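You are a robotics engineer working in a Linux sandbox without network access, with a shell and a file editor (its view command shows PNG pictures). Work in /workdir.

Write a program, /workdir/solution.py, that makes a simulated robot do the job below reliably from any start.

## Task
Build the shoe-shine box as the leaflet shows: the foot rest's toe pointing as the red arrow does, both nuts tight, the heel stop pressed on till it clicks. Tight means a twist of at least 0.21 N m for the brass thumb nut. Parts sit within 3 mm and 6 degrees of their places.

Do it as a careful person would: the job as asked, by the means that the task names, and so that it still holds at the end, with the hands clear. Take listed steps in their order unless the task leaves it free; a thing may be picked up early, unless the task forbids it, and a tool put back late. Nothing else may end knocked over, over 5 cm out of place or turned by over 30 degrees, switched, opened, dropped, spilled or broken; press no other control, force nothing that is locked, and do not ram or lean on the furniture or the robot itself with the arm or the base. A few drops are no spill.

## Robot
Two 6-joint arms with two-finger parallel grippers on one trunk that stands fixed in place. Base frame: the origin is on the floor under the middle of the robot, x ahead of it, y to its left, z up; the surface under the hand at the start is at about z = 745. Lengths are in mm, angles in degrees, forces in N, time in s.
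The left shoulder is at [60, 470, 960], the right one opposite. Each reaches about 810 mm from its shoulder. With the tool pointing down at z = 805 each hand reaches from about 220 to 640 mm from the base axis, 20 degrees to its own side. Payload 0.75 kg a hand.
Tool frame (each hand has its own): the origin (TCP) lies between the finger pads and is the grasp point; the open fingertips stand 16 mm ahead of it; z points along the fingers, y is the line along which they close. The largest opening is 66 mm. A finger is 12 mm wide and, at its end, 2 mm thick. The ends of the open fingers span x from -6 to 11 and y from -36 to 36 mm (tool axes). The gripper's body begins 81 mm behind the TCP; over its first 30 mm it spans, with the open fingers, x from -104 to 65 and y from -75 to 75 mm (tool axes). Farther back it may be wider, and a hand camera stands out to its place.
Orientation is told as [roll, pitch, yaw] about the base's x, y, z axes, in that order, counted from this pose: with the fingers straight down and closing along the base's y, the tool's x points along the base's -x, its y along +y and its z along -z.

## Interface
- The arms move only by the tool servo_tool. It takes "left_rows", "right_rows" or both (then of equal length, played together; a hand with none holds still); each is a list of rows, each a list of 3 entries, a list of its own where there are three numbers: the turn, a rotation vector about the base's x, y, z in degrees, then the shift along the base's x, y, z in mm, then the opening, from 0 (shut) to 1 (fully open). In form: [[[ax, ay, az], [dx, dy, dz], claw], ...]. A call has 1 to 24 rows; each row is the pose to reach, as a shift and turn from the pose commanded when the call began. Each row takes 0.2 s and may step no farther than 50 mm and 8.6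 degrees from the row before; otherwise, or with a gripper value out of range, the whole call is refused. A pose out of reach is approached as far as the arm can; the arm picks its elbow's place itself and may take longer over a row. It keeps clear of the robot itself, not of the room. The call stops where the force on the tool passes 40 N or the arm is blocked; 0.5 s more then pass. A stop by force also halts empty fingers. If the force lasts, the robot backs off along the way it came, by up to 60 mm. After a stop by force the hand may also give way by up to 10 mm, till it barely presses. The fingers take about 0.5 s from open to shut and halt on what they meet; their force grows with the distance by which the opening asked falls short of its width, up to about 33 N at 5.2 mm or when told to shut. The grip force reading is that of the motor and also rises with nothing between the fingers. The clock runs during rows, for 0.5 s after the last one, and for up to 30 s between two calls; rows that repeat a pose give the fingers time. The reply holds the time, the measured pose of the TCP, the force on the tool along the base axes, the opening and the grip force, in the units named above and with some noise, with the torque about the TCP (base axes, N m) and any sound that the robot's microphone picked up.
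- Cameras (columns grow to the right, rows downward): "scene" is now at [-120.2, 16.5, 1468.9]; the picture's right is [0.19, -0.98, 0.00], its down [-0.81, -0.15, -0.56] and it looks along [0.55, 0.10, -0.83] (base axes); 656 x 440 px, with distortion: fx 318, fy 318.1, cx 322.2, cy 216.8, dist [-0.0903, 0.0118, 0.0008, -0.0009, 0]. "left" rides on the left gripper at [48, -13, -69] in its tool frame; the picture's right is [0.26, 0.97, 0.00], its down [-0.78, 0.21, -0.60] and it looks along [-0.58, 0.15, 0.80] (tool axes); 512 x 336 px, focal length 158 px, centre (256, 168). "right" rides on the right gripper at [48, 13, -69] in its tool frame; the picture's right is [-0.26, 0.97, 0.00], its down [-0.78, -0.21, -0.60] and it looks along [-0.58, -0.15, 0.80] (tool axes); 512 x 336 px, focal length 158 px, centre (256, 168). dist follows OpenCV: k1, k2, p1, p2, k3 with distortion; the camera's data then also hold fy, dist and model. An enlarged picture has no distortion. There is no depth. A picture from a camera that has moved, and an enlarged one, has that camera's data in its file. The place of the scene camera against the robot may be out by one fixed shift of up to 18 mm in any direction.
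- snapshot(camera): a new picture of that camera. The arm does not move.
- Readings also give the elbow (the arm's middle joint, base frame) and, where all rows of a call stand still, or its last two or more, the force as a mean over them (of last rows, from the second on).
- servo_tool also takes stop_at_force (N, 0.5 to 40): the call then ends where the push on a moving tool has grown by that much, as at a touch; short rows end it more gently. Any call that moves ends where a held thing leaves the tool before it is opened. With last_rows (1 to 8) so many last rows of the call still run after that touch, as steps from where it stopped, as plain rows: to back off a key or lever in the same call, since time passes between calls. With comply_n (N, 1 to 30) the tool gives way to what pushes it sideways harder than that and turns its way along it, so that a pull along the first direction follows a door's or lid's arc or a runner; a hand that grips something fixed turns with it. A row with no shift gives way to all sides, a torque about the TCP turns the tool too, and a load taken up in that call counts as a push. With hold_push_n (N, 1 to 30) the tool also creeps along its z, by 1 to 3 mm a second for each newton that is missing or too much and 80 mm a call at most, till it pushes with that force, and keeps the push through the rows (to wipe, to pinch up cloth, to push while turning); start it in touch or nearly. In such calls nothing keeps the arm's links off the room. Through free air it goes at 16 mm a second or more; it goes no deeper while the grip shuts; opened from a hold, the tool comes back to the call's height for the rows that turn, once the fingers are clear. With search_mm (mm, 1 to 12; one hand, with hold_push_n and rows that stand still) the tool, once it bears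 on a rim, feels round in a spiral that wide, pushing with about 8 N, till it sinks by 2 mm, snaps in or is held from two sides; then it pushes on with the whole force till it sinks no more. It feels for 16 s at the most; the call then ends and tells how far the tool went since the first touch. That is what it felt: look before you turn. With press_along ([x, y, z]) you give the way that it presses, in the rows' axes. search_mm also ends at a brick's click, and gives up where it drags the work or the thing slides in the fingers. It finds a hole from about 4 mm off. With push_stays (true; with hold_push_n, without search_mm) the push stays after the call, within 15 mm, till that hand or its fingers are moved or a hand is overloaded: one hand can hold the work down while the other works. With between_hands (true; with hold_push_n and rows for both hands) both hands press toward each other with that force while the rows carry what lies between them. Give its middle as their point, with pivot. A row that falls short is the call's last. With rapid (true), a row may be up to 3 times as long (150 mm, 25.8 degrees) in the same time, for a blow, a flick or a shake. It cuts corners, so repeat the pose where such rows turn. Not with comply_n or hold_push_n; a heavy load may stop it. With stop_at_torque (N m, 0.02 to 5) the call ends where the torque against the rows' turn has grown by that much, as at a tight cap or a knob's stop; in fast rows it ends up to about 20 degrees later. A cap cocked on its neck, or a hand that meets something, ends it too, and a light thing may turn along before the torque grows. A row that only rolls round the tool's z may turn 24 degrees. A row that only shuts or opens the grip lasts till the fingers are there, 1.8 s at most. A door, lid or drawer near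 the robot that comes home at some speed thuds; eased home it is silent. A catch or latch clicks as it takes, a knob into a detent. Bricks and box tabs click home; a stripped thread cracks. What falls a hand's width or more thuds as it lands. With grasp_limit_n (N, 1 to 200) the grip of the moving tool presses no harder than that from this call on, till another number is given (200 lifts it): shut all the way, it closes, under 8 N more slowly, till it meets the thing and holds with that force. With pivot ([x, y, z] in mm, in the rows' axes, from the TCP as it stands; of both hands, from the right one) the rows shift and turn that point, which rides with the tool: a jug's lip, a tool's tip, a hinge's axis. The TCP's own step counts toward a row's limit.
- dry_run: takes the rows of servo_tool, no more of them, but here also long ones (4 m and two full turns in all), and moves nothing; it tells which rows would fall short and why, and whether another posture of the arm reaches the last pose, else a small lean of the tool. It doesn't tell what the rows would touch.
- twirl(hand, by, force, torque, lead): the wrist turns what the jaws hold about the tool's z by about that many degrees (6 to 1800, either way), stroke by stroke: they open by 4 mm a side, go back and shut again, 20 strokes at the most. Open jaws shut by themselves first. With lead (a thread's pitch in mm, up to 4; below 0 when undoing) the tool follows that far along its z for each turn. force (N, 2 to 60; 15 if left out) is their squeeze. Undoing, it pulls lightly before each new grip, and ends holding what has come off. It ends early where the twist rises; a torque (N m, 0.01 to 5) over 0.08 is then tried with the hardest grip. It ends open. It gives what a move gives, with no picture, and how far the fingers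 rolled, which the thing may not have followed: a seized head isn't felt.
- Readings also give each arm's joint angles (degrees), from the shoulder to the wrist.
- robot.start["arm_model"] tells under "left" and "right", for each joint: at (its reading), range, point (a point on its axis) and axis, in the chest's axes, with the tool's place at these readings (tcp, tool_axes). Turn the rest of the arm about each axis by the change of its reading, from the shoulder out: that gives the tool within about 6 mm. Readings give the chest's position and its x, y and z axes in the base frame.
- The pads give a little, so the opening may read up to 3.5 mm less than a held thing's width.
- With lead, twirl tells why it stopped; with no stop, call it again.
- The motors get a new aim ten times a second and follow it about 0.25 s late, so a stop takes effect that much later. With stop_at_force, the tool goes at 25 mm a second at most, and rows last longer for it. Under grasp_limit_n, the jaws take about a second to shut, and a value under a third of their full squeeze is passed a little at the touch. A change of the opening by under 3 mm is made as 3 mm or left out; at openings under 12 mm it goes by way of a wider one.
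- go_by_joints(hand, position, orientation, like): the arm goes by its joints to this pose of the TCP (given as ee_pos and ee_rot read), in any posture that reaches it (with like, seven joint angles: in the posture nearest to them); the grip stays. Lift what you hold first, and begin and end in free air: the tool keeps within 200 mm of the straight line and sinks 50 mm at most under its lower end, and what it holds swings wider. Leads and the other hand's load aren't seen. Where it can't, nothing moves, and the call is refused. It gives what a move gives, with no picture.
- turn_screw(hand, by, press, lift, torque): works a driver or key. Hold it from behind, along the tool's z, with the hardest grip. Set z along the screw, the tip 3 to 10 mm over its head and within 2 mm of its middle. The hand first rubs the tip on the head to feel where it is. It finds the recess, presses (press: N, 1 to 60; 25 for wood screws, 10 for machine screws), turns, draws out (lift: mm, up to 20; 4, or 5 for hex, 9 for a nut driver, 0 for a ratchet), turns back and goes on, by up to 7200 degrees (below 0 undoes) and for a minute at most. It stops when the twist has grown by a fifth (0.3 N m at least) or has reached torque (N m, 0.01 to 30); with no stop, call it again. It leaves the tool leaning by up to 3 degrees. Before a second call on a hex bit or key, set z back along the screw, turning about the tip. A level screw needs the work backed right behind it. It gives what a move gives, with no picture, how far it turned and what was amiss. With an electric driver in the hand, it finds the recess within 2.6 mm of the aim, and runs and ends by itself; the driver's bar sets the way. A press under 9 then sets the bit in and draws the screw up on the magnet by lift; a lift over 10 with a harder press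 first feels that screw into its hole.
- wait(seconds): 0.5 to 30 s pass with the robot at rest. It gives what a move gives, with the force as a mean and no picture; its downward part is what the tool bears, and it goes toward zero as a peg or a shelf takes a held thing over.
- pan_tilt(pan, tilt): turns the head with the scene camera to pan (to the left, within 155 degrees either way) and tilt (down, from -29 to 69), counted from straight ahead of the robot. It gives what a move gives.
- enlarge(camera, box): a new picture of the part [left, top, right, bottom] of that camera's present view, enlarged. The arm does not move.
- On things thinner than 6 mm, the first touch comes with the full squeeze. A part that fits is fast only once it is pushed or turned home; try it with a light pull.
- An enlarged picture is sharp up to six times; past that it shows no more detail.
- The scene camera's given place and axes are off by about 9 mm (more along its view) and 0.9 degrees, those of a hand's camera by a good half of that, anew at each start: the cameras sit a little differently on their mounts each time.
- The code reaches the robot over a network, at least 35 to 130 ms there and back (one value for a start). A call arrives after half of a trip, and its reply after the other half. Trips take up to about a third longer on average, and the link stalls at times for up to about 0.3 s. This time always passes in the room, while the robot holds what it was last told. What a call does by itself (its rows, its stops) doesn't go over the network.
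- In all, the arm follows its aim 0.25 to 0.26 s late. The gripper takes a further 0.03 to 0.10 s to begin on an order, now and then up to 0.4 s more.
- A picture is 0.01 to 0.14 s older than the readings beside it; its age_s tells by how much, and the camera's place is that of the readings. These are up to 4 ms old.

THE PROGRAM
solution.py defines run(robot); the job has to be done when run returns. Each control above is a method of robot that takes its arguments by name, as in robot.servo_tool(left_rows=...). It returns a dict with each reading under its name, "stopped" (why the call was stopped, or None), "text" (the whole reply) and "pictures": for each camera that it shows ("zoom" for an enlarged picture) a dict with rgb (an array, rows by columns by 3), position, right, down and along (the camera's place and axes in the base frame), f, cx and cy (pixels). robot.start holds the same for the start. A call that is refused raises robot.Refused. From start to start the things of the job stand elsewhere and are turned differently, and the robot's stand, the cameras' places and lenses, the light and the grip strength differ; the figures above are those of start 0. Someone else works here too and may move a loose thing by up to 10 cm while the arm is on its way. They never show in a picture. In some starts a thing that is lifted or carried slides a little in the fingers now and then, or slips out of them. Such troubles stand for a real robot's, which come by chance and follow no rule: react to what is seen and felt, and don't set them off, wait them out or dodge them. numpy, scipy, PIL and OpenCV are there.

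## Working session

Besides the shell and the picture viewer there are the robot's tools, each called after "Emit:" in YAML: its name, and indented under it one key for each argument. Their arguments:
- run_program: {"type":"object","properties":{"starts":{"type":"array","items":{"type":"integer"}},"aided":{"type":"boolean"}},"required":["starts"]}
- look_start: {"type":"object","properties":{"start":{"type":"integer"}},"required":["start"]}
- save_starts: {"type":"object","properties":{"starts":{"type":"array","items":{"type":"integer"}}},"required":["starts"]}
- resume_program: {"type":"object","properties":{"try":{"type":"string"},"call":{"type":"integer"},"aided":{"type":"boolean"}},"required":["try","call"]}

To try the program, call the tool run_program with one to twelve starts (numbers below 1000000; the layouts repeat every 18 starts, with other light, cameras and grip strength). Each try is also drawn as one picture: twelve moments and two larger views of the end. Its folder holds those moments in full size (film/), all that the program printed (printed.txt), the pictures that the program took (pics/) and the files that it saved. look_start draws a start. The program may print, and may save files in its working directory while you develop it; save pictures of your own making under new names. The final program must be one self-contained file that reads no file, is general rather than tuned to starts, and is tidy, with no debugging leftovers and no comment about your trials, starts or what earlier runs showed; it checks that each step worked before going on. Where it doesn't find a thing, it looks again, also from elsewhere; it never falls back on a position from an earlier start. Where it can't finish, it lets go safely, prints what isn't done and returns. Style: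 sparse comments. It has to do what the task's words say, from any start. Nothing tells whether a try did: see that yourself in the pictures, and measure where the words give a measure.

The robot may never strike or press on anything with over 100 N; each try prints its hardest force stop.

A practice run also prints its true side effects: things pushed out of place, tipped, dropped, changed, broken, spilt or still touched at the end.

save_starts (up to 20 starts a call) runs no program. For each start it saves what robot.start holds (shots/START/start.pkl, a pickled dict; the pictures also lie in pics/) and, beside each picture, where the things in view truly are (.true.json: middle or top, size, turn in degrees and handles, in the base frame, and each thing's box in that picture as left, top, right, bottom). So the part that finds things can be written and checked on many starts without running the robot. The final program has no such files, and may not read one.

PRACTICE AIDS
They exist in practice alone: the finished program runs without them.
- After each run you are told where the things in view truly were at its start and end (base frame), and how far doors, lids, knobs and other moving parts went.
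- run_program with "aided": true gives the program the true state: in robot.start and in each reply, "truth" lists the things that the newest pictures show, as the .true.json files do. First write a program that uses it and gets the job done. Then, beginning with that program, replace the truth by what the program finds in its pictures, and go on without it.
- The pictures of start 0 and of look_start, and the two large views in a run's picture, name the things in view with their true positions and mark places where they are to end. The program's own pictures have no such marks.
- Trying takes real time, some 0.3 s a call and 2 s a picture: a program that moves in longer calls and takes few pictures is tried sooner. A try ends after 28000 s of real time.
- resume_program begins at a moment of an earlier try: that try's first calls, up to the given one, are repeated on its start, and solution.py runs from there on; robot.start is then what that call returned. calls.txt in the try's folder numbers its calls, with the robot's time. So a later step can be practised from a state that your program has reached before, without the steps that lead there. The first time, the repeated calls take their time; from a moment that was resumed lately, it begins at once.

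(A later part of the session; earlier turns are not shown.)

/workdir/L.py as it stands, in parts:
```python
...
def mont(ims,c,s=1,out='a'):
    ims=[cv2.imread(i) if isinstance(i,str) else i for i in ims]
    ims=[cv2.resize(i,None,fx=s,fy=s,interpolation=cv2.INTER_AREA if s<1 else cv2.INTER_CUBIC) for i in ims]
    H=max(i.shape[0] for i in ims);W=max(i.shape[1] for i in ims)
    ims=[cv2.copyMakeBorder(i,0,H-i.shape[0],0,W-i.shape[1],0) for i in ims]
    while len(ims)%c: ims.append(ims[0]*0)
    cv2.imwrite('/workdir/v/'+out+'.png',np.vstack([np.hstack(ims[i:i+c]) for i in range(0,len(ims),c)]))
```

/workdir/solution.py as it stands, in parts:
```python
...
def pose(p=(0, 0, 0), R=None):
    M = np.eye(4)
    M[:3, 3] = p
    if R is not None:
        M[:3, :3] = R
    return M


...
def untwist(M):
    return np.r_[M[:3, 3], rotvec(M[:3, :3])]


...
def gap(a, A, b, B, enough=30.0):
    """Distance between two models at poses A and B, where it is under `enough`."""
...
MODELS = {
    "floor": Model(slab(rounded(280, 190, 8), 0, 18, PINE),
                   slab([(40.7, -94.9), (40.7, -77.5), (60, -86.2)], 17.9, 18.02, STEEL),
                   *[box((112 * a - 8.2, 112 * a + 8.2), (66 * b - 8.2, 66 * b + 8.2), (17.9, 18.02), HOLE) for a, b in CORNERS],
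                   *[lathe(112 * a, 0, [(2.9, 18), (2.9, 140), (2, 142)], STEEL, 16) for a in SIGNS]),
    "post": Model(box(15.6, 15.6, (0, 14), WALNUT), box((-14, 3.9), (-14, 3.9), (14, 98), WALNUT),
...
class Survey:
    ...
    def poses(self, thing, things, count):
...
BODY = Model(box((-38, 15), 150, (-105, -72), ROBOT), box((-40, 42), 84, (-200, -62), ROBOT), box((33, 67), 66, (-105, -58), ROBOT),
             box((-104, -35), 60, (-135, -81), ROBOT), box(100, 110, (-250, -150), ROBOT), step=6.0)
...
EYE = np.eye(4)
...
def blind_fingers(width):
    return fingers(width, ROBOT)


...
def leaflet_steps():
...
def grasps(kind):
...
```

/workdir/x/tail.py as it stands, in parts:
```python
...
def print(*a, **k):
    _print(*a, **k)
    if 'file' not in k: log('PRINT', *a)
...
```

View /workdir/runs/017_start0/film.png

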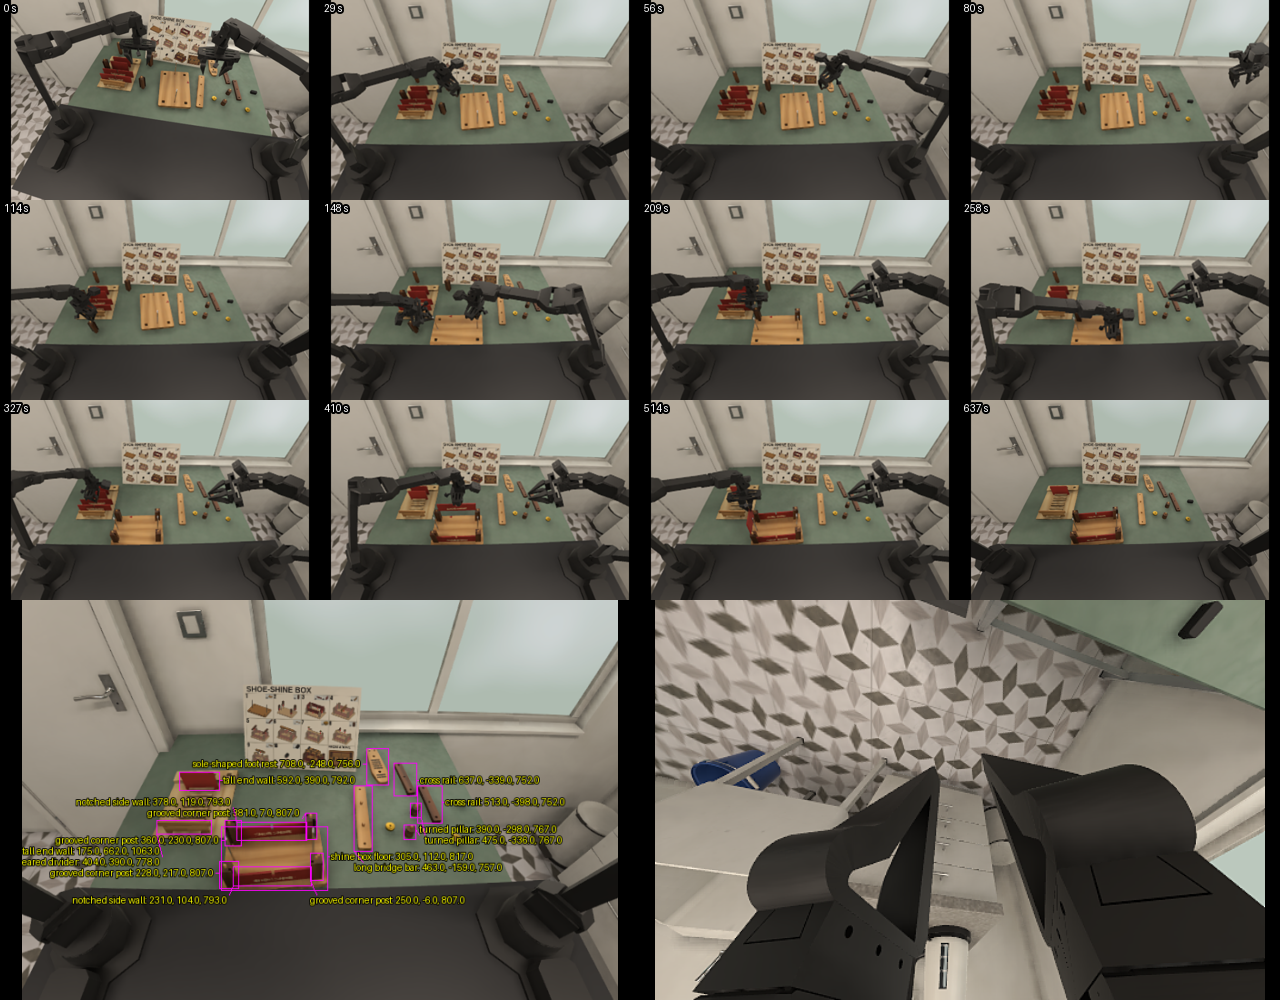

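```bash
cd /workdir && for s in 2 4; do echo == $s; awk '/approach L end wall/{f=1} f' runs/017_start$s/log.txt | cut -c1-190 | head -70; done
```

```text
== 2
 324  approach L end wall(543.4 352.5 750.2 y89.9 t0.8) g(-20.0 -0.0 81.0 y0.0 t0.0) t503 c76
 325   inspect L end wall(543.4 352.5 750.2 y89.9 t0.8) t509 c76
 326    fit#204 rack:0.51/224 end :0.72/160 end :0.57/206 | rack[-1.2 1.5 -1.6 0.1 -0.1 0.1]
 326    fit#205 rack:0.57/224 end :0.79/160 end :0.73/207 | T[-0.0 0.1 -0.4 0.4 -0.1 0.0] rack[-0.5 0.2 -0.0 0.0 -0.0 -0.1] end [-0.3 -0.0 0.0 0.4 -0.0 0.1]
 326    -> True
 326   -> True
 326  pick L end wall(541.7 353.9 748.7 y89.9 t1.0) g(-20.0 -0.0 81.0 y0.0 t0.0) t509 c76
 328     mv miss [0.11 0.63 0.59] [ 0.1  -0.18  0.26] F [ 0.  -1.   1.7] w 18.1
 332   fit#206 end :0.77/126 | end [-1.6 -0.9 -1.1 -0.7 0.7 -0.0]
 332  insert L end wall (-119.5 0.0 18.0 y-90.0 t0.0) t516 c76
 334   fit#207 end :0.62/124 | end [0.2 -0.0 0.2 -0.0 -0.3 -0.0]
 337   fit#208 floo:0.71/235 side:0.27/49 side:0.63/150 post:0.63/204 post:0.70/175 | T[2.5 -2.5 -3.9 -0.2 -0.3 -0.3]
 337   fit#209 floo:0.67/176 side:0.46/231 post:0.53/196 post:0.73/234 | T[1.7 -1.0 -2.0 -0.0 -0.0 -0.2]
 337   fit#210 floo:0.69/463 side:0.47/80 side:0.52/577 end :0.69/584 post:0.58/445 post:0.70/628 | T[-0.5 -0.5 0.1 -0.5 0.1 -0.3] end [-0.0 -0.9 0.2 -0.6 0.6 -0.2] floo[-0.4 -0.3 -0.0 0.0 -
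 337     off [-2.0 -10.4 8.8 -1.1 0.2 -0.0]
 338     mv miss [ 0.85 -0.39 -0.6 ] [0.02 0.23 0.16] F [-2.7  2.2  0.4] w 4.9
 338   CK
 338   thread_in L (-119.5 0.0 18.0 y-90.0 t0.0) . t524 c78
 343    fit#211 floo:0.72/236 side:0.30/50 side:0.64/150 post:0.69/189 post:0.73/322 | T[2.0 -2.8 -2.1 -0.3 -0.3 -0.2]
 343    fit#212 floo:0.59/177 side:0.79/34 side:0.47/227 post:0.53/339 post:0.74/226 | T[0.9 -1.5 0.5 -0.1 -0.1 -0.2]
 343    fit#213 floo:0.62/523 side:0.49/83 side:0.51/553 end :0.63/627 post:0.58/549 post:0.74/583 | T[-0.1 -0.4 0.3 -0.4 0.3 -0.3] end [0.1 -0.3 0.2 -0.2 0.0 0.1] floo[-0.2 -0.4 -0.0 0.0 0.
 343      off [-0.8 -1.7 -7.8 -0.4 -0.4 0.1]
 343   seat L (-119.5 0.0 18.0 y-90.0 t0.0) t532 c79
 344      mv miss [ 4.03 -2.72  6.64] [-0.3  -0.46  0.23] F [ 1.1  1.1 13.1] w 5.1
 347    fit#214 floo:0.64/268 side:0.32/222 side:0.46/241 post:0.23/121 post:0.53/238 post:0.62/202 | T[2.6 -1.9 1.9 -0.3 -0.3 0.2]
 347    fit#215 floo:0.46/144 side:0.54/190 side:0.54/278 post:0.32/114 post:0.58/333 | T[-5.8 -2.0 5.8 -0.3 0.3 -0.1]
 347    fit#216 floo:0.60/546 side:0.41/414 side:0.52/560 end :0.54/340 post:0.26/355 post:0.54/622 post:0.62/202 | T[0.1 0.3 1.8 -0.2 0.8 -0.5] end [3.1 -2.2 1.1 -1.7 -2.3 -0.3] floo[0.6 -0
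 347      off [-0.5 -1.0 3.3 -1.3 -2.4 0.1]
 351    fit#217 floo:0.67/264 side:0.27/262 side:0.17/257 post:0.16/157 post:0.52/293 post:0.07/168 | T[-1.7 7.6 1.9 0.8 0.3 0.8]
 351    fit#218 floo:0.44/145 side:0.53/191 side:0.27/286 post:0.21/147 post:0.48/334 | T[-11.9 0.1 7.3 -0.5 1.0 1.1]
 351    fit#219 floo:0.51/541 side:0.34/421 side:0.29/593 end :0.56/388 post:0.17/361 post:0.48/621 post:0.12/158 | T[0.7 -4.1 2.0 -0.2 1.1 0.6] end [6.0 -1.9 1.4 -1.8 -5.0 0.8] floo[2.0 -1.
 351      off [-0.3 -0.7 4.9 -1.6 -4.6 0.3]
 355    fit#220 floo:0.30/268 side:0.10/228 side:0.07/246 post:0.13/159 post:0.40/177 post:0.06/200 | T[1.7 4.4 -1.0 0.5 0.1 0.9]
 355    fit#221 floo:0.41/185 side:0.52/191 side:0.22/293 post:0.14/165 post:0.61/341 | T[-8.9 5.6 1.1 -0.2 1.3 1.8]
 355    fit#222 floo:0.56/613 side:0.43/464 side:0.18/581 end :0.41/410 post:0.13/370 post:0.60/515 post:0.10/170 | T[-3.0 -2.1 4.9 0.2 2.8 0.5] end [9.7 -0.6 3.9 -0.6 -4.9 0.8] floo[-2.8 1.
 355      off [-3.4 -0.2 8.3 0.5 -5.4 0.6]
 359    fit#223 floo:0.31/274 side:0.14/262 side:0.04/251 post:0.11/156 post:0.46/202 post:0.07/161 | T[0.8 4.5 -0.5 0.4 0.2 1.0]
 359    fit#224 floo:0.48/166 side:0.57/189 side:0.29/297 post:0.13/156 post:0.56/339 | T[-9.9 5.5 6.7 -0.4 1.2 2.0]
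 359    fit#225 floo:0.33/599 side:0.32/458 side:0.18/569 end :0.18/461 post:0.11/325 post:0.56/546 post:0.08/198 | T[1.3 1.3 6.5 -0.0 0.4 0.7] end [6.3 -0.9 3.7 -1.0 -5.8 -0.0] floo[-0.2 0.
 359      off [-10.0 -5.0 8.8 0.2 -1.6 1.1]
 363    fit#226 floo:0.33/281 side:0.15/266 side:0.03/253 post:0.09/158 post:0.51/200 post:0.06/158 | T[-0.5 3.0 -2.0 0.2 0.3 0.6]
 363    fit#227 floo:0.44/166 side:0.58/188 side:0.23/294 post:0.12/138 post:0.54/341 | T[-8.8 2.2 8.6 -0.6 1.0 1.6]
 363    fit#228 floo:0.57/624 side:0.40/466 side:0.16/611 end :0.39/377 post:0.18/408 post:0.60/537 post:0.06/166 | T[-1.4 -0.5 6.0 -0.0 2.8 0.1] end [12.3 -1.1 4.3 -0.4 -8.8 0.2] floo[-2.5 
 363      off [-4.3 -0.0 16.6 0.8 -9.4 0.9]
 364   let_go L floor(316.4 97.7 745.1 y-95.2 t0.1) t566 c88
 367   verify L end wall(354.0 213.7 782.6 y177.0 t4.0) end wall (-119.5 0.0 18.0 y-90.0 t0.0) t570 c88
 370    fit#229 floo:0.51/333 side:0.30/275 side:0.20/260 post:0.09/163 post:0.30/206 post:0.04/128 | T[2.6 4.2 3.5 0.2 -0.0 1.1]
 370    fit#230 floo:0.44/215 side:0.56/186 side:0.27/290 post:0.13/195 post:0.51/336 | T[-5.4 -4.2 11.5 -0.9 0.4 0.7]
 370    fit#231 floo:0.54/617 side:0.41/459 side:0.25/639 end :0.07/497 post:0.22/615 post:0.41/546 post:0.04/131 | T[2.7 -2.0 4.5 -0.5 1.7 0.1] end [0.8 0.1 -3.0 -1.5 0.6 1.3] floo[-0.8 -0.
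 370      PLACED end wall [-26.4 0.8 16.4 0.6 4.0 3.5] 0.07
 370     NOT ACCEPTED
 370  CK
 370  approach L end wall(352.3 214.5 779.6 y178.5 t4.1) g(-20.0 -0.0 81.0 y0.0 t0.0) t570 c90
 371   inspect L end wall(352.3 214.5 779.6 y178.5 t4.1) t574 c90
 372    fit#232 floo:0.47/127 side:0.36/111 end :0.20/236 post:0.14/124 | floo[-1.3 7.8 -0.1 -0.0 0.1 0.3]
 373  PRINT Setback: the floor is not where it was
 373  recover t574 c96
 373   resurvey t574 c96
 373    park L t574 c96
 374    park R t584 c96
 382    fit#233 rack:0.49/324 divi:0.80/203 end :0.57/160 | rack[1.4 -1.1 -0.1 -0.0 -0.2 -0.1]
 382    fit#234 brid:0.72/319 | brid[0.0 -0.0 -0.0 -0.0 -0.0 -0.0]
 382    fit#235 foot:0.70/250 | foot[0.0 -0.0 0.0 -0.0 0.0 0.0]
 382    fit#236 rail:0.89/179 | rail[0.0 0.0 -0.0 0.0 0.0 0.0]
 382    fit#237 rail:0.74/166 | rail[0.0 0.1 -0.0 0.0 -0.0 -0.0]
 382    fit#238 pill:0.78/107 | pill[-0.0 0.1 -0.0 0.0 -0.0 -3.9]
 382    fit#239 pill:0.72/93 | pill[0.1 0.1 -0.0 -0.0 0.0 1.0]
 382    fit#240 nut:0.75/75 | nut[-0.1 0.2 -0.0 0.0 0.0 1.2]
 382    fit#241 nut:0.79/71 | nut[-0.2 0.3 0.0 0.0 -0.0 1.9]
 382    fit#242 heel:0.76/61 | heel[0.0 0.1 0.0 0.0 0.0 -0.0]
== 4
 410  approach L end wall(584.8 404.6 749.1 y90.7 t0.1) g(-20.0 -0.0 81.0 y0.0 t0.0) t568 c95
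 411   inspect L end wall(584.8 404.6 749.1 y90.7 t0.1) t574 c95
 412    fit#277 rack:0.42/194 end :0.26/191 end :0.80/211 | rack[-0.6 0.6 -0.1 0.0 0.2 0.1]
 412    fit#278 rack:0.44/197 end :0.30/189 end :0.78/212 | T[0.1 0.1 0.5 0.0 0.2 0.0] rack[-0.3 -0.2 0.0 -0.0 -0.0 -0.2] end [1.5 -0.3 -0.0 0.2 -0.0 0.1]
 413    -> False
 413   -> False
 413  CK
 413  approach L end wall(584.5 398.1 745.0 y90.9 t0.0) g(-20.0 -0.0 81.0 y0.0 t0.0) t574 c98
 414   inspect L end wall(584.5 398.1 745.0 y90.9 t0.0) t577 c98
 415    fit#279 end :0.27/183 | end [5.3 -2.7 -0.0 0.0 -0.0 -1.8]
 416    -> False
 416   -> False
 416  CK
 416  approach L end wall(585.3 395.2 745.0 y90.9 t0.0) g(-20.0 -0.0 81.0 y0.0 t0.0) t577 c101
 417   inspect L end wall(585.3 395.2 745.0 y90.9 t0.0) t580 c101
 418    fit#280 end :0.26/182 | end [4.8 -1.8 -0.0 0.0 -0.0 -1.1]
 419    -> False
 419   -> False
 419  CK
 419  approach L end wall(585.3 393.5 745.0 y91.0 t0.0) g(-20.0 -0.0 81.0 y0.0 t0.0) t580 c103
 420   inspect L end wall(585.3 393.5 745.0 y91.0 t0.0) t584 c103
 421    fit#281 end :0.29/177 | end [7.5 0.1 -0.0 -0.0 -0.0 -0.1]
 422    -> False
 422   -> False
 422  CK
 422  approach L end wall(585.1 393.1 745.0 y91.2 t0.0) g(-20.0 -0.0 81.0 y0.0 t0.0) t584 c106
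 423   inspect L end wall(585.1 393.1 745.0 y91.2 t0.0) t587 c106
 424    fit#282 end :0.30/174 | end [8.1 -0.2 -0.0 -0.0 -0.0 -0.3]
 425    -> False
 425   -> False
 425  CK
 425  approach L end wall(585.0 393.3 745.0 y91.1 t0.0) g(-20.0 -0.0 81.0 y0.0 t0.0) t587 c109
 426   inspect L end wall(585.0 393.3 745.0 y91.1 t0.0) t591 c109
 427    fit#283 end :0.32/174 | end [8.7 -0.4 -0.0 -0.0 -0.0 -0.3]
 428    -> False
 428   -> False
 428  CK
 428  approach L end wall(585.2 392.8 745.0 y91.2 t0.0) g(-20.0 -0.0 81.0 y0.0 t0.0) t591 c111
 429   inspect L end wall(585.2 392.8 745.0 y91.2 t0.0) t594 c111
 430    fit#284 end :0.33/173 | end [10.3 -0.1 -0.0 -0.0 -0.0 -0.5]
 431    -> False
 431   -> False
 431  CK
 431  approach L end wall(585.1 392.2 745.0 y91.2 t0.0) g(-20.0 -0.0 81.0 y0.0 t0.0) t594 c114
 432   inspect L end wall(585.1 392.2 745.0 y91.2 t0.0) t598 c114
 433    fit#285 end :0.24/180 | end [6.4 -1.9 -0.0 0.0 -0.0 -1.1]
 434    -> False
 434   -> False
 434  CK
 434  approach L end wall(585.1 392.2 745.0 y91.2 t0.0) g(-20.0 -0.0 81.0 y0.0 t0.0) t598 c117
 435   inspect L end wall(585.1 392.2 745.0 y91.2 t0.0) t602 c117
 436    fit#286 end :0.35/172 | end [10.6 -0.4 -0.0 -0.0 -0.0 -0.6]
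 437    -> False
 437   -> False
 437  CK
 437  approach L end wall(585.3 391.8 745.0 y91.2 t0.0) g(-20.0 -0.0 81.0 y0.0 t0.0) t602 c120
 438   inspect L end wall(585.3 391.8 745.0 y91.2 t0.0) t606 c120
 439    fit#287 end :0.37/169 | end [12.1 -0.2 -0.0 0.0 0.0 -0.5]
 440    -> False
 440   -> False
 440  CK
 440  approach L end wall(585.2 404.9 745.0 y90.6 t0.0) g(-20.0 -0.0 81.0 y0.0 t0.0) t606 c122
 441   inspect L end wall(585.2 404.9 745.0 y90.6 t0.0) t609 c122
 442    fit#288 end :0.35/188 | end [-1.4 -0.0 -0.0 -0.0 0.0 0.1]
 442    fit#289 end :0.34/190 | T[0.1 -0.0 -0.8 0.0 0.1 -0.0] end [-0.3 -0.1 -0.0 -0.0 0.0 0.0]
 442    -> True
 442   -> True
 442  pick L end wall(585.3 403.2 745.0 y90.7 t0.0) g(-20.0 -0.0 81.0 y0.0 t0.0) t609 c122
 444     mv miss [ 0.07 -0.41 -0.21] [-0.07 -0.03  0.08] F [0.2 0.7 1.9] w 18.2
 448   fit#290 end :0.47/171 | end [0.7 -0.7 1.7 -0.1 -0.6 -0.1]
```

```bash
cd /workdir && awk '/approach L end wall/{f=1} f' runs/017_start0/log.txt | cut -c1-210 | head -50; cat L.py
```

```text
 286  approach L end wall(545.7 388.9 748.1 y89.7 t0.2) g(-20.0 -0.0 81.0 y0.0 t0.0) t421 c67
 287   inspect L end wall(545.7 388.9 748.1 y89.7 t0.2) t428 c67
 288    fit#196 rack:0.42/197 end :0.26/189 end :0.78/214 | rack[0.1 0.9 -0.4 0.0 0.1 0.3]
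 288    fit#197 rack:0.43/198 end :0.31/188 end :0.78/216 | T[0.1 0.1 0.2 0.1 0.2 0.0] rack[-0.2 -0.5 0.0 -0.0 -0.0 -0.1] end [2.0 -0.3 -0.0 0.2 -0.0 -0.0]
 288    -> True
 288   -> True
 288  pick L end wall(545.9 391.5 747.6 y89.8 t0.4) g(-20.0 -0.0 81.0 y0.0 t0.0) t428 c68
 290     mv miss [1.84 0.57 0.45] [ 0.16 -0.07 -0.16] F [0.9 0.2 1.3] w 17.9
 291     mv miss [ 0.73 -0.92 -0.14] [-0.24 -0.12  0.02] F [ 6.4 -0.2 -0.8] w 17.9
 295   fit#198 end :0.40/172 | end [-0.6 0.1 -0.9 -0.0 0.5 -0.2]
 295   fit#199 end :0.40/171 | end [-0.5 0.0 -1.4 0.0 0.4 -0.2]
 295   fit#200 end :0.40/170 | end [-0.5 0.0 -1.5 0.0 0.4 -0.2]
 295  insert L end wall (119.5 0.0 18.0 y90.0 t0.0) t436 c68
 297   fit#201 end :0.56/171 | end [-0.5 -0.3 -1.0 -0.3 0.4 -0.2]
 300   fit#202 floo:0.79/236 side:0.56/52 side:0.69/170 post:0.74/216 post:0.66/215 | T[-0.7 0.5 3.4 0.3 0.1 -0.3]
 300   fit#203 floo:0.68/184 side:0.66/101 side:0.55/242 post:0.72/236 post:0.65/203 | T[-0.2 -0.3 6.0 -0.1 -0.0 -0.1]
 300   fit#204 floo:0.72/462 side:0.63/153 side:0.59/587 end :0.62/699 post:0.69/525 post:0.64/476 | T[-0.8 -0.7 1.9 -0.5 0.3 -0.1] end [-1.1 -0.3 1.8 -0.4 0.4 0.2] floo[0.3 0.4 -0.0 -0.0 -0.0 0.0]
 300     off [-2.3 -9.7 7.8 -1.0 0.7 -0.2]
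 301     mv miss [ 1.63 -1.11 -0.25] [-0.11 -0.17  0.21] F [-3.1  3.6 -0.8] w 4.8
 301   CK
 301   thread_in L (119.5 0.0 18.0 y90.0 t0.0) . t444 c70
 306    fit#205 floo:0.67/229 side:0.42/48 side:0.73/167 post:0.54/199 post:0.62/208 | T[-1.0 -0.5 6.3 0.2 0.1 -0.2]
 306    fit#206 floo:0.59/182 side:0.67/101 side:0.56/242 post:0.61/217 post:0.57/345 | T[1.6 -4.1 7.5 -0.4 -0.2 -0.0]
 306    fit#207 floo:0.61/464 side:0.58/148 side:0.61/583 end :0.58/720 post:0.54/470 post:0.59/582 | T[-0.5 -0.6 1.1 -0.7 0.3 -0.3] end [-0.8 -0.4 -0.5 -0.3 -0.2 -0.1] floo[0.6 0.3 -0.0 -0.0 -0.0 0.0]
 306      off [1.2 -0.8 -4.4 -0.4 -0.2 0.2]
 306   seat L (119.5 0.0 18.0 y90.0 t0.0) t452 c71
 307      mv miss [ 4.9  -1.84  6.82] [-0.82 -0.39  0.56] F [ 0.6  2.5 16. ] w 4.9
 310    fit#208 floo:0.61/287 side:0.48/185 side:0.62/257 post:0.58/277 post:0.52/70 post:0.28/139 | T[1.0 -0.5 4.6 0.0 -0.1 -0.1]
 310    fit#209 floo:0.39/94 side:0.56/347 side:0.65/296 post:0.59/342 post:0.40/117 | T[-3.4 -3.3 8.1 -0.4 0.1 -0.3]
 310    fit#210 floo:0.49/451 side:0.54/534 side:0.62/629 end :0.48/387 post:0.57/632 post:0.52/70 post:0.35/300 | T[1.6 -0.1 0.5 -0.6 0.1 -0.5] end [0.7 -1.3 -0.6 -1.0 -1.7 -0.6] floo[-0.4 -0.3 0.0 -0.0 -0.0 -
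 310      off [-2.0 -0.2 3.7 -0.2 -1.2 0.1]
 314    fit#211 floo:0.38/292 side:0.49/156 side:0.64/255 post:0.61/298 post:0.21/59 post:0.23/155 | T[3.0 2.9 5.8 0.4 -0.2 -0.3]
 314    fit#212 floo:0.35/98 side:0.57/178 side:0.58/300 post:0.43/176 post:0.36/135 | T[-5.2 1.1 8.4 -0.2 0.3 0.0]
 314    fit#213 floo:0.33/464 side:0.49/337 side:0.60/633 end :0.48/376 post:0.53/652 post:0.22/59 post:0.30/302 | T[0.7 -0.5 1.3 -1.0 0.0 -0.2] end [3.6 -0.6 0.9 -0.5 -2.4 -0.4] floo[-0.4 -0.7 0.0 0.0 -0.0 -0.
 314      off [-2.5 -0.4 3.1 -0.4 -1.7 -0.3]
 318    fit#214 floo:0.39/297 side:0.48/189 side:0.53/253 post:0.48/270 post:0.20/48 post:0.07/50 post:0.16/150 | T[7.0 8.4 6.2 1.0 -0.5 -0.4]
 318    fit#215 floo:0.39/100 side:0.67/177 side:0.41/305 post:0.26/349 post:0.23/135 | T[-7.7 2.9 8.6 -0.3 0.7 0.9]
 318    fit#216 floo:0.36/475 side:0.58/367 side:0.49/631 end :0.40/361 post:0.39/444 post:0.18/50 post:0.05/51 post:0.21/295 | T[0.7 -1.2 2.5 -1.1 -0.0 0.4] end [5.5 -1.6 1.4 -1.3 -3.6 0.1] floo[0.7 0.0 0.0 0.
 318      off [-1.7 -0.7 3.7 -0.8 -2.8 0.1]
 322    fit#217 floo:0.18/289 side:0.15/154 side:0.05/256 post:0.54/315 post:0.02/65 post:0.17/160 | T[0.0 1.0 1.6 0.5 0.2 0.6]
 322    fit#218 floo:0.37/104 side:0.62/349 side:0.25/313 post:0.52/341 post:0.16/140 | T[-14.8 -4.1 -4.5 -0.8 1.7 1.8]
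 322    fit#219 floo:0.25/518 side:0.44/330 side:0.19/638 end :0.44/377 post:0.59/651 post:0.02/58 post:0.19/312 | T[1.2 -3.5 -0.4 -0.7 0.9 1.2] end [3.4 -0.8 1.0 -1.0 -4.5 0.2] floo[-0.1 0.4 0.0 -0.0 -0.0 0.6]
 322      off [-3.4 -0.4 8.0 -0.1 -4.9 -0.0]
 326    fit#220 floo:0.19/303 side:0.21/184 side:0.20/250 post:0.34/216 post:0.19/34 post:0.01/40 post:0.13/141 | T[4.7 4.9 6.0 0.6 -0.3 0.7]
 326    fit#221 floo:0.28/76 side:0.68/349 side:0.30/293 post:0.19/346 post:0.10/122 | T[-9.1 0.6 1.5 -0.5 1.0 1.1]
 326    fit#222 floo:0.36/579 side:0.48/519 side:0.30/588 end :0.18/432 post:0.23/563 post:0.56/46 post:0.00/33 post:0.13/296 | T[2.4 0.6 0.1 1.1 0.7 0.2] end [-4.7 -2.5 3.0 -1.7 0.9 -1.6] floo[1.9 -2.0 0.0 0.0
 326      off [-20.7 1.1 10.8 2.0 3.1 -0.4]
 327   let_go L floor(304.7 108.8 745.1 y92.3 t0.1) t487 c79
 330   verify L end wall(314.4 231.6 773.1 y-176.7 t1.8) end wall (119.5 0.0 18.0 y90.0 t0.0) t491 c79
 333    fit#223 floo:0.27/297 side:0.17/179 side:0.22/251 post:0.46/217 post:0.06/54 post:0.22/164 | T[2.0 -1.3 1.8 0.6 0.1 1.2]
import pickle,glob,cv2,numpy as np,os
def load(run):
    d='/workdir/runs/'+run
    L=pickle.load(open(d+'/log.pkl','rb'));fs=[f for f in sorted(glob.glob(d+'/pics/*.png'),key=lambda f:int(os.path.basename(f).split('_')[0])) if '/000_' not in f]
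    assert len(fs)==len(L),(len(fs),len(L))
    for l,f in zip(L,fs): l['f']=f
    return L
def mont(ims,c,s=1,out='a'):
    ims=[cv2.imread(i) if isinstance(i,str) else i for i in ims]
    ims=[cv2.resize(i,None,fx=s,fy=s,interpolation=cv2.INTER_AREA if s<1 else cv2.INTER_CUBIC) for i in ims]
    H=max(i.shape[0] for i in ims);W=max(i.shape[1] for i in ims)
    ims=[cv2.copyMakeBorder(i,0,H-i.shape[0],0,W-i.shape[1],0) for i in ims]
    while len(ims)%c: ims.append(ims[0]*0)
    cv2.imwrite('/workdir/v/'+out+'.png',np.vstack([np.hstack(ims[i:i+c]) for i in range(0,len(ims),c)]))
```

```bash
cd /workdir && python3 -c "
import L
d='runs/017_start0/ov/'
L.mont([d+f for f in ['210_0.jpg','210_1.jpg','210_2.jpg','216_0.jpg','216_1.jpg','216_2.jpg']],3,0.85)
import cv2; print(cv2.imread(d+'210_0.jpg').shape)"
```

```text
(336, 512, 3)
```

View /workdir/v/a.png

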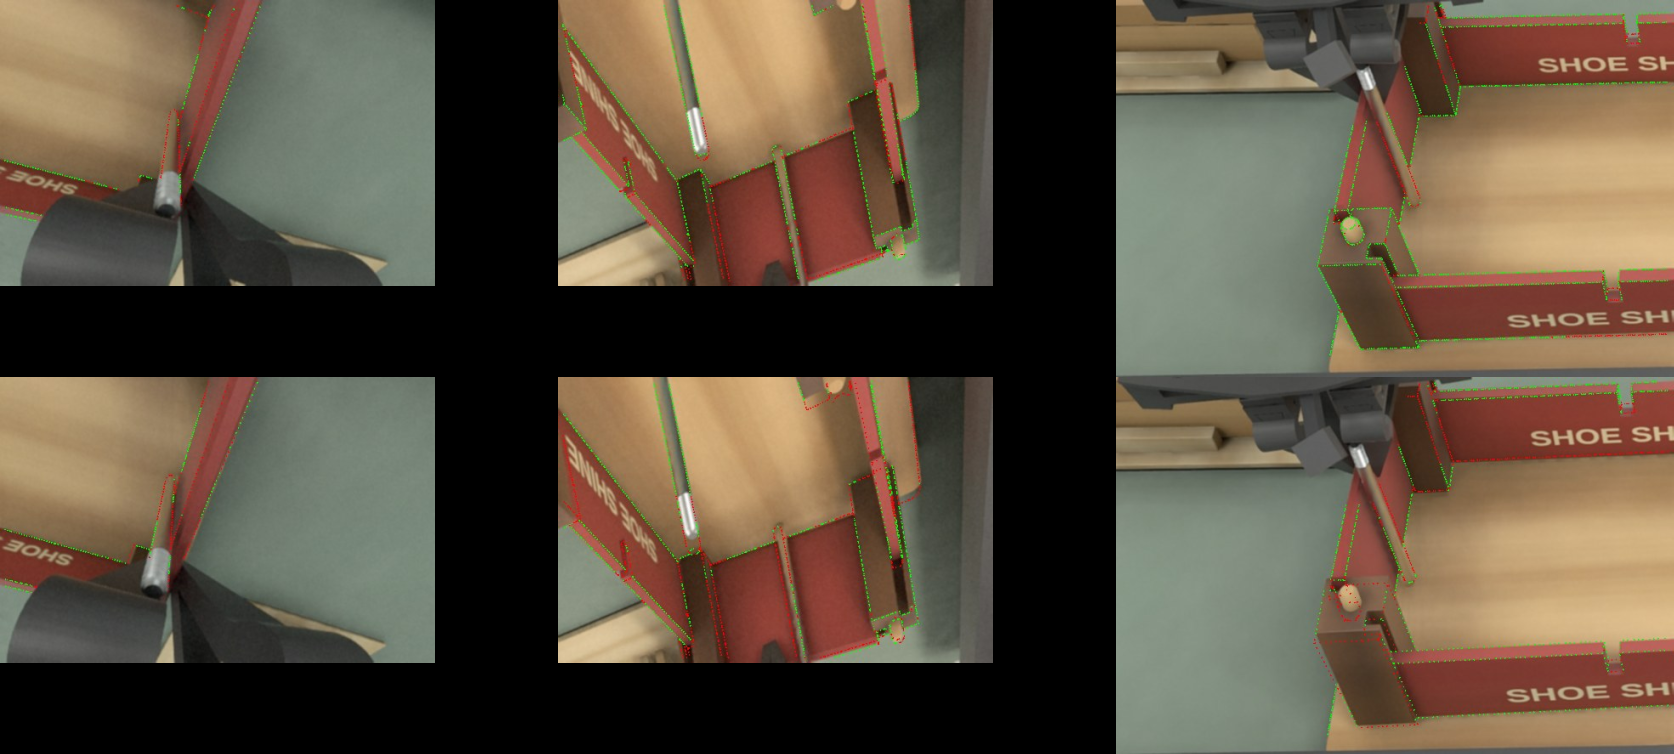

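```bash
cd /workdir && export OMP_NUM_THREADS=1 OPENBLAS_NUM_THREADS=1; cat > t30.py <<'E'
from solution import *
st=leaflet_steps()[2][0]
for g in grasps('end wall'):
    t=untwist(g.pose)
    if abs(g.pose[2,2])>0.97 and g.pose[0,0]<0 and g.pose[2,3]<84:
        M=st.poses[0]@g.pose
        print(g.pose[:3,3].round(1), round(np.degrees(np.arcsin(g.pose[0,2]))), [round(gap(blind_fingers(w),M,MODELS['floor'],EYE,20),1) for w in (5,12,19)], round(gap(BODY,M,MODELS['floor'],EYE,20),1), [round(min(gap(blind_fingers(w),M,MODELS['post'],s.poses[0],20) for s in leaflet_steps()[0]),1) for w in (5,19)])
E
python3 t30.py; grep -v "fit#\|mv miss" runs/017_start14/log.txt | cut -c1-170 | awk '/777|77[5-9]\./{f=1} f' | head -60
```

```text
[-14.6   0.   81.6] 12 [np.float64(-0.6), np.float64(1.3), np.float64(3.3)] 20 [np.float64(17.6), np.float64(17.6)]
[-13.3   0.   81.4] 6 [np.float64(-2.9), np.float64(-0.6), np.float64(2.1)] 20 [20, 20]
[-12.   0.  81.] 0 [np.float64(-3.5), np.float64(-1.2), np.float64(1.5)] 20 [20, 20]
[-10.8   0.   80.5] -6 [np.float64(-4.5), np.float64(-1.6), np.float64(1.2)] 19.3 [20, 20]
[-9.6  0.  79.9] -12 [np.float64(-4.8), np.float64(-1.9), np.float64(0.9)] 18.3 [20, 20]
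[17.4  0.  81.6] 12 [np.float64(-3.0), np.float64(-0.8), np.float64(2.4)] 18.4 [20, 20]
[18.7  0.  81.4] 6 [np.float64(-2.9), np.float64(-0.0), np.float64(2.8)] 16.6 [20, 20]
[20.  0. 81.] 0 [np.float64(-2.9), np.float64(0.6), np.float64(3.8)] 16.2 [np.float64(19.2), np.float64(19.2)]
[21.2  0.  80.5] -6 [np.float64(-1.1), np.float64(1.1), np.float64(4.1)] 17.6 [np.float64(16.8), np.float64(16.8)]
[22.4  0.  79.9] -12 [np.float64(4.3), np.float64(4.3), np.float64(5.9)] 19.5 [np.float64(14.6), np.float64(14.2)]
[-20.6   0.   81.6] 12 [np.float64(5.2), np.float64(6.0), np.float64(6.0)] 20 [np.float64(12.9), np.float64(12.9)]
[-19.3   0.   81.4] 6 [np.float64(-0.0), np.float64(1.4), np.float64(4.1)] 20 [np.float64(15.8), np.float64(15.8)]
[-18.   0.  81.] 0 [np.float64(-2.9), np.float64(-0.0), np.float64(2.7)] 20 [np.float64(18.6), np.float64(18.6)]
[-16.8   0.   80.5] -6 [np.float64(-2.9), np.float64(-0.6), np.float64(2.2)] 18.7 [20, 20]
[-15.6   0.   79.9] -12 [np.float64(-3.8), np.float64(-1.2), np.float64(1.9)] 17.0 [20, 20]
[23.4  0.  81.6] 12 [np.float64(-2.9), np.float64(0.6), np.float64(3.6)] 16.5 [np.float64(20.0), 20]
[24.7  0.  81.4] 6 [np.float64(-2.9), np.float64(0.6), np.float64(4.1)] 14.8 [np.float64(17.0), np.float64(17.5)]
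[26.  0. 81.] 0 [np.float64(-1.1), np.float64(0.6), np.float64(4.1)] 15.0 [np.float64(14.2), np.float64(15.2)]
[27.2  0.  80.5] -6 [np.float64(3.8), np.float64(4.1), np.float64(5.9)] 17.6 [np.float64(11.6), np.float64(12.4)]
[28.4  0.  79.9] -12 [np.float64(9.7), np.float64(10.0), np.float64(10.0)] 19.5 [np.float64(9.1), np.float64(9.9)]
[-26.6   0.   81.6] 12 [np.float64(11.1), np.float64(11.8), np.float64(11.9)] 20 [np.float64(9.1), np.float64(9.1)]
[-25.3   0.   81.4] 6 [np.float64(5.4), np.float64(5.9), np.float64(5.9)] 20 [np.float64(11.5), np.float64(11.5)]
[-24.   0.  81.] 0 [np.float64(-0.2), np.float64(1.4), np.float64(4.1)] 20 [np.float64(13.6), np.float64(13.6)]
[-22.8   0.   80.5] -6 [np.float64(-2.9), np.float64(0.6), np.float64(3.1)] 18.1 [np.float64(16.3), np.float64(16.3)]
[-21.6   0.   79.9] -12 [np.float64(-2.9), np.float64(-0.3), np.float64(2.7)] 15.8 [np.float64(18.2), np.float64(18.2)]
[29.4  0.  81.6] 12 [np.float64(-2.9), np.float64(0.6), np.float64(4.1)] 11.9 [np.float64(14.0), np.float64(14.4)]
[30.7  0.  81.4] 6 [np.float64(-2.4), np.float64(0.6), np.float64(4.1)] 11.6 [np.float64(11.9), np.float64(11.9)]
[32.  0. 81.] 0 [np.float64(3.2), np.float64(3.4), np.float64(5.9)] 15.0 [np.float64(9.4), np.float64(9.4)]
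[33.2  0.  80.5] -6 [np.float64(9.2), np.float64(9.5), np.float64(9.5)] 17.6 [np.float64(7.2), np.float64(7.2)]
[34.4  0.  79.9] -12 [np.float64(15.1), np.float64(15.6), np.float64(15.6)] 19.5 [np.float64(5.1), np.float64(5.1)]
[-32.6   0.   81.6] 12 [np.float64(17.0), np.float64(17.7), np.float64(17.8)] 20 [np.float64(4.6), np.float64(5.6)]
[-31.3   0.   81.4] 6 [np.float64(10.8), np.float64(11.4), np.float64(11.7)] 20 [np.float64(6.6), np.float64(7.6)]
[-30.   0.  81.] 0 [np.float64(4.5), np.float64(5.3), np.float64(5.3)] 19.0 [np.float64(8.7), np.float64(8.9)]
[-28.8   0.   80.5] -6 [np.float64(-1.5), np.float64(0.7), np.float64(4.1)] 17.5 [np.float64(10.7), np.float64(10.7)]
[-27.6   0.   79.9] -12 [np.float64(-2.9), np.float64(0.6), np.float64(3.4)] 14.5 [np.float64(12.4), np.float64(12.4)]
[35.4  0.  81.6] 12 [np.float64(-1.6), np.float64(0.6), np.float64(4.1)] 9.5 [np.float64(8.9), np.float64(9.3)]
[36.7  0.  81.4] 6 [np.float64(3.5), np.float64(3.6), np.float64(5.9)] 11.6 [np.float64(6.7), np.float64(7.5)]
[38.  0. 81.] 0 [np.float64(8.9), np.float64(9.3), np.float64(9.3)] 15.0 [np.float64(4.7), np.float64(5.7)]
[39.2  0.  80.5] -6 [np.float64(14.6), np.float64(14.9), np.float64(14.9)] 17.6 [np.float64(2.7), np.float64(3.5)]
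[40.4  0.  79.9] -12 [20, 20, 20] 20 [np.float64(1.0), np.float64(1.4)]
  49   approach L post(457.7 173.6 779.2 y52.3 t77.8) g(-12.5 0.0 79.9 y0.0 t80.0) t82 c16
  51    inspect L post(457.7 173.6 779.2 y52.3 t77.8) t94 c16
  53  PRINT Setback: the post is not where it was
  53  recover t94 c18
  53   resurvey t94 c18
  53    park L t94 c18
  55    park R t102 c18
  61    search t102 c20
  61  CK
  61  bring_floor L t102 c20
  61   approach L post(458.0 174.7 779.7 y51.5 t76.9) g(-12.5 0.0 79.9 y0.0 t80.0) t102 c23
  63    inspect L post(458.0 174.7 779.7 y51.5 t76.9) t114 c23
  64     -> False
  64    -> False
  64  CK
  64  bring_floor L t114 c23
  64   approach L post(458.7 181.8 780.9 y141.8 t74.7) g(0.0 12.6 77.7 y-90.0 t70.0) t114 c26
  65    inspect L post(458.7 181.8 780.9 y141.8 t74.7) t117 c26
  67  PRINT Setback: the post is not where it was
  67  recover t117 c28
  67   resurvey t117 c28
  67    park L t117 c28
  68    park R t125 c28
  74    search t125 c31
  74  CK
  74  bring_floor L t125 c31
  74   approach L post(457.9 174.6 779.8 y52.1 t77.1) g(-12.5 0.0 79.9 y0.0 t80.0) t125 c34
  76    inspect L post(457.9 174.6 779.8 y52.1 t77.1) t138 c34
  78     -> False
  78    -> False
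  78  CK
  78  bring_floor L t138 c36
  78   approach L post(509.6 265.7 754.0 y-116.5 t74.0) g(-4.6 0.0 89.8 y0.0 t40.0) t138 c41
  80    inspect L post(509.6 265.7 754.0 y-116.5 t74.0) t154 c41
  81     -> False
  81    -> False
  81  CK
  81  bring_floor L t154 c42
  81   approach L post(510.2 265.1 756.3 y66.9 t76.6) g(4.6 -0.0 89.8 y180.0 t40.0) t154 c47
  82    inspect L post(510.2 265.1 756.3 y66.9 t76.6) t160 c47
  83     -> True
  83    -> True
  83   pick L post(510.2 265.0 756.1 y66.9 t76.7) g(4.6 -0.0 89.8 y180.0 t40.0) t160 c47
  89   put L (525.0 575.0 745.0 y-90.0 t0.0) t167 c47
  94    let_go L t181 c48
  97  CK
  97  bring_floor L t184 c48
  97   carry . . t184 c48
 120  CK
 120  approach L post(524.8 575.1 745.0 y-90.0 t0.0) g(0.0 4.0 90.0 y0.0 t0.0) t221 c50
 121   inspect L post(524.8 575.1 745.0 y-90.0 t0.0) t226 c50
 122    -> True
 122   -> True
 122  pick L post(524.7 574.8 744.1 y-90.3 t0.0) g(0.0 4.0 90.0 y0.0 t0.0) t226 c50
 130  insert L post (112.0 -66.0 4.0 y-90.0 t0.0) t234 c50
 138     off [-2.5 0.5 10.7 0.0 0.4 -0.4]
 138   CK
 138   thread_in L (112.0 -66.0 4.0 y-90.0 t0.0) . t247 c52
 142      off [0.1 0.3 -1.9 0.1 0.2 0.0]
 146      off [0.2 0.3 -3.5 -0.2 0.2 -0.4]
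```

```bash
cd /workdir && python3 -c "
import L
d='runs/017_start4/ov/'
L.mont([d+f for f in ['277_0.jpg','279_0.jpg','288_0.jpg','290_0.jpg']],2,1.4)"
```

```text
(no output)
```

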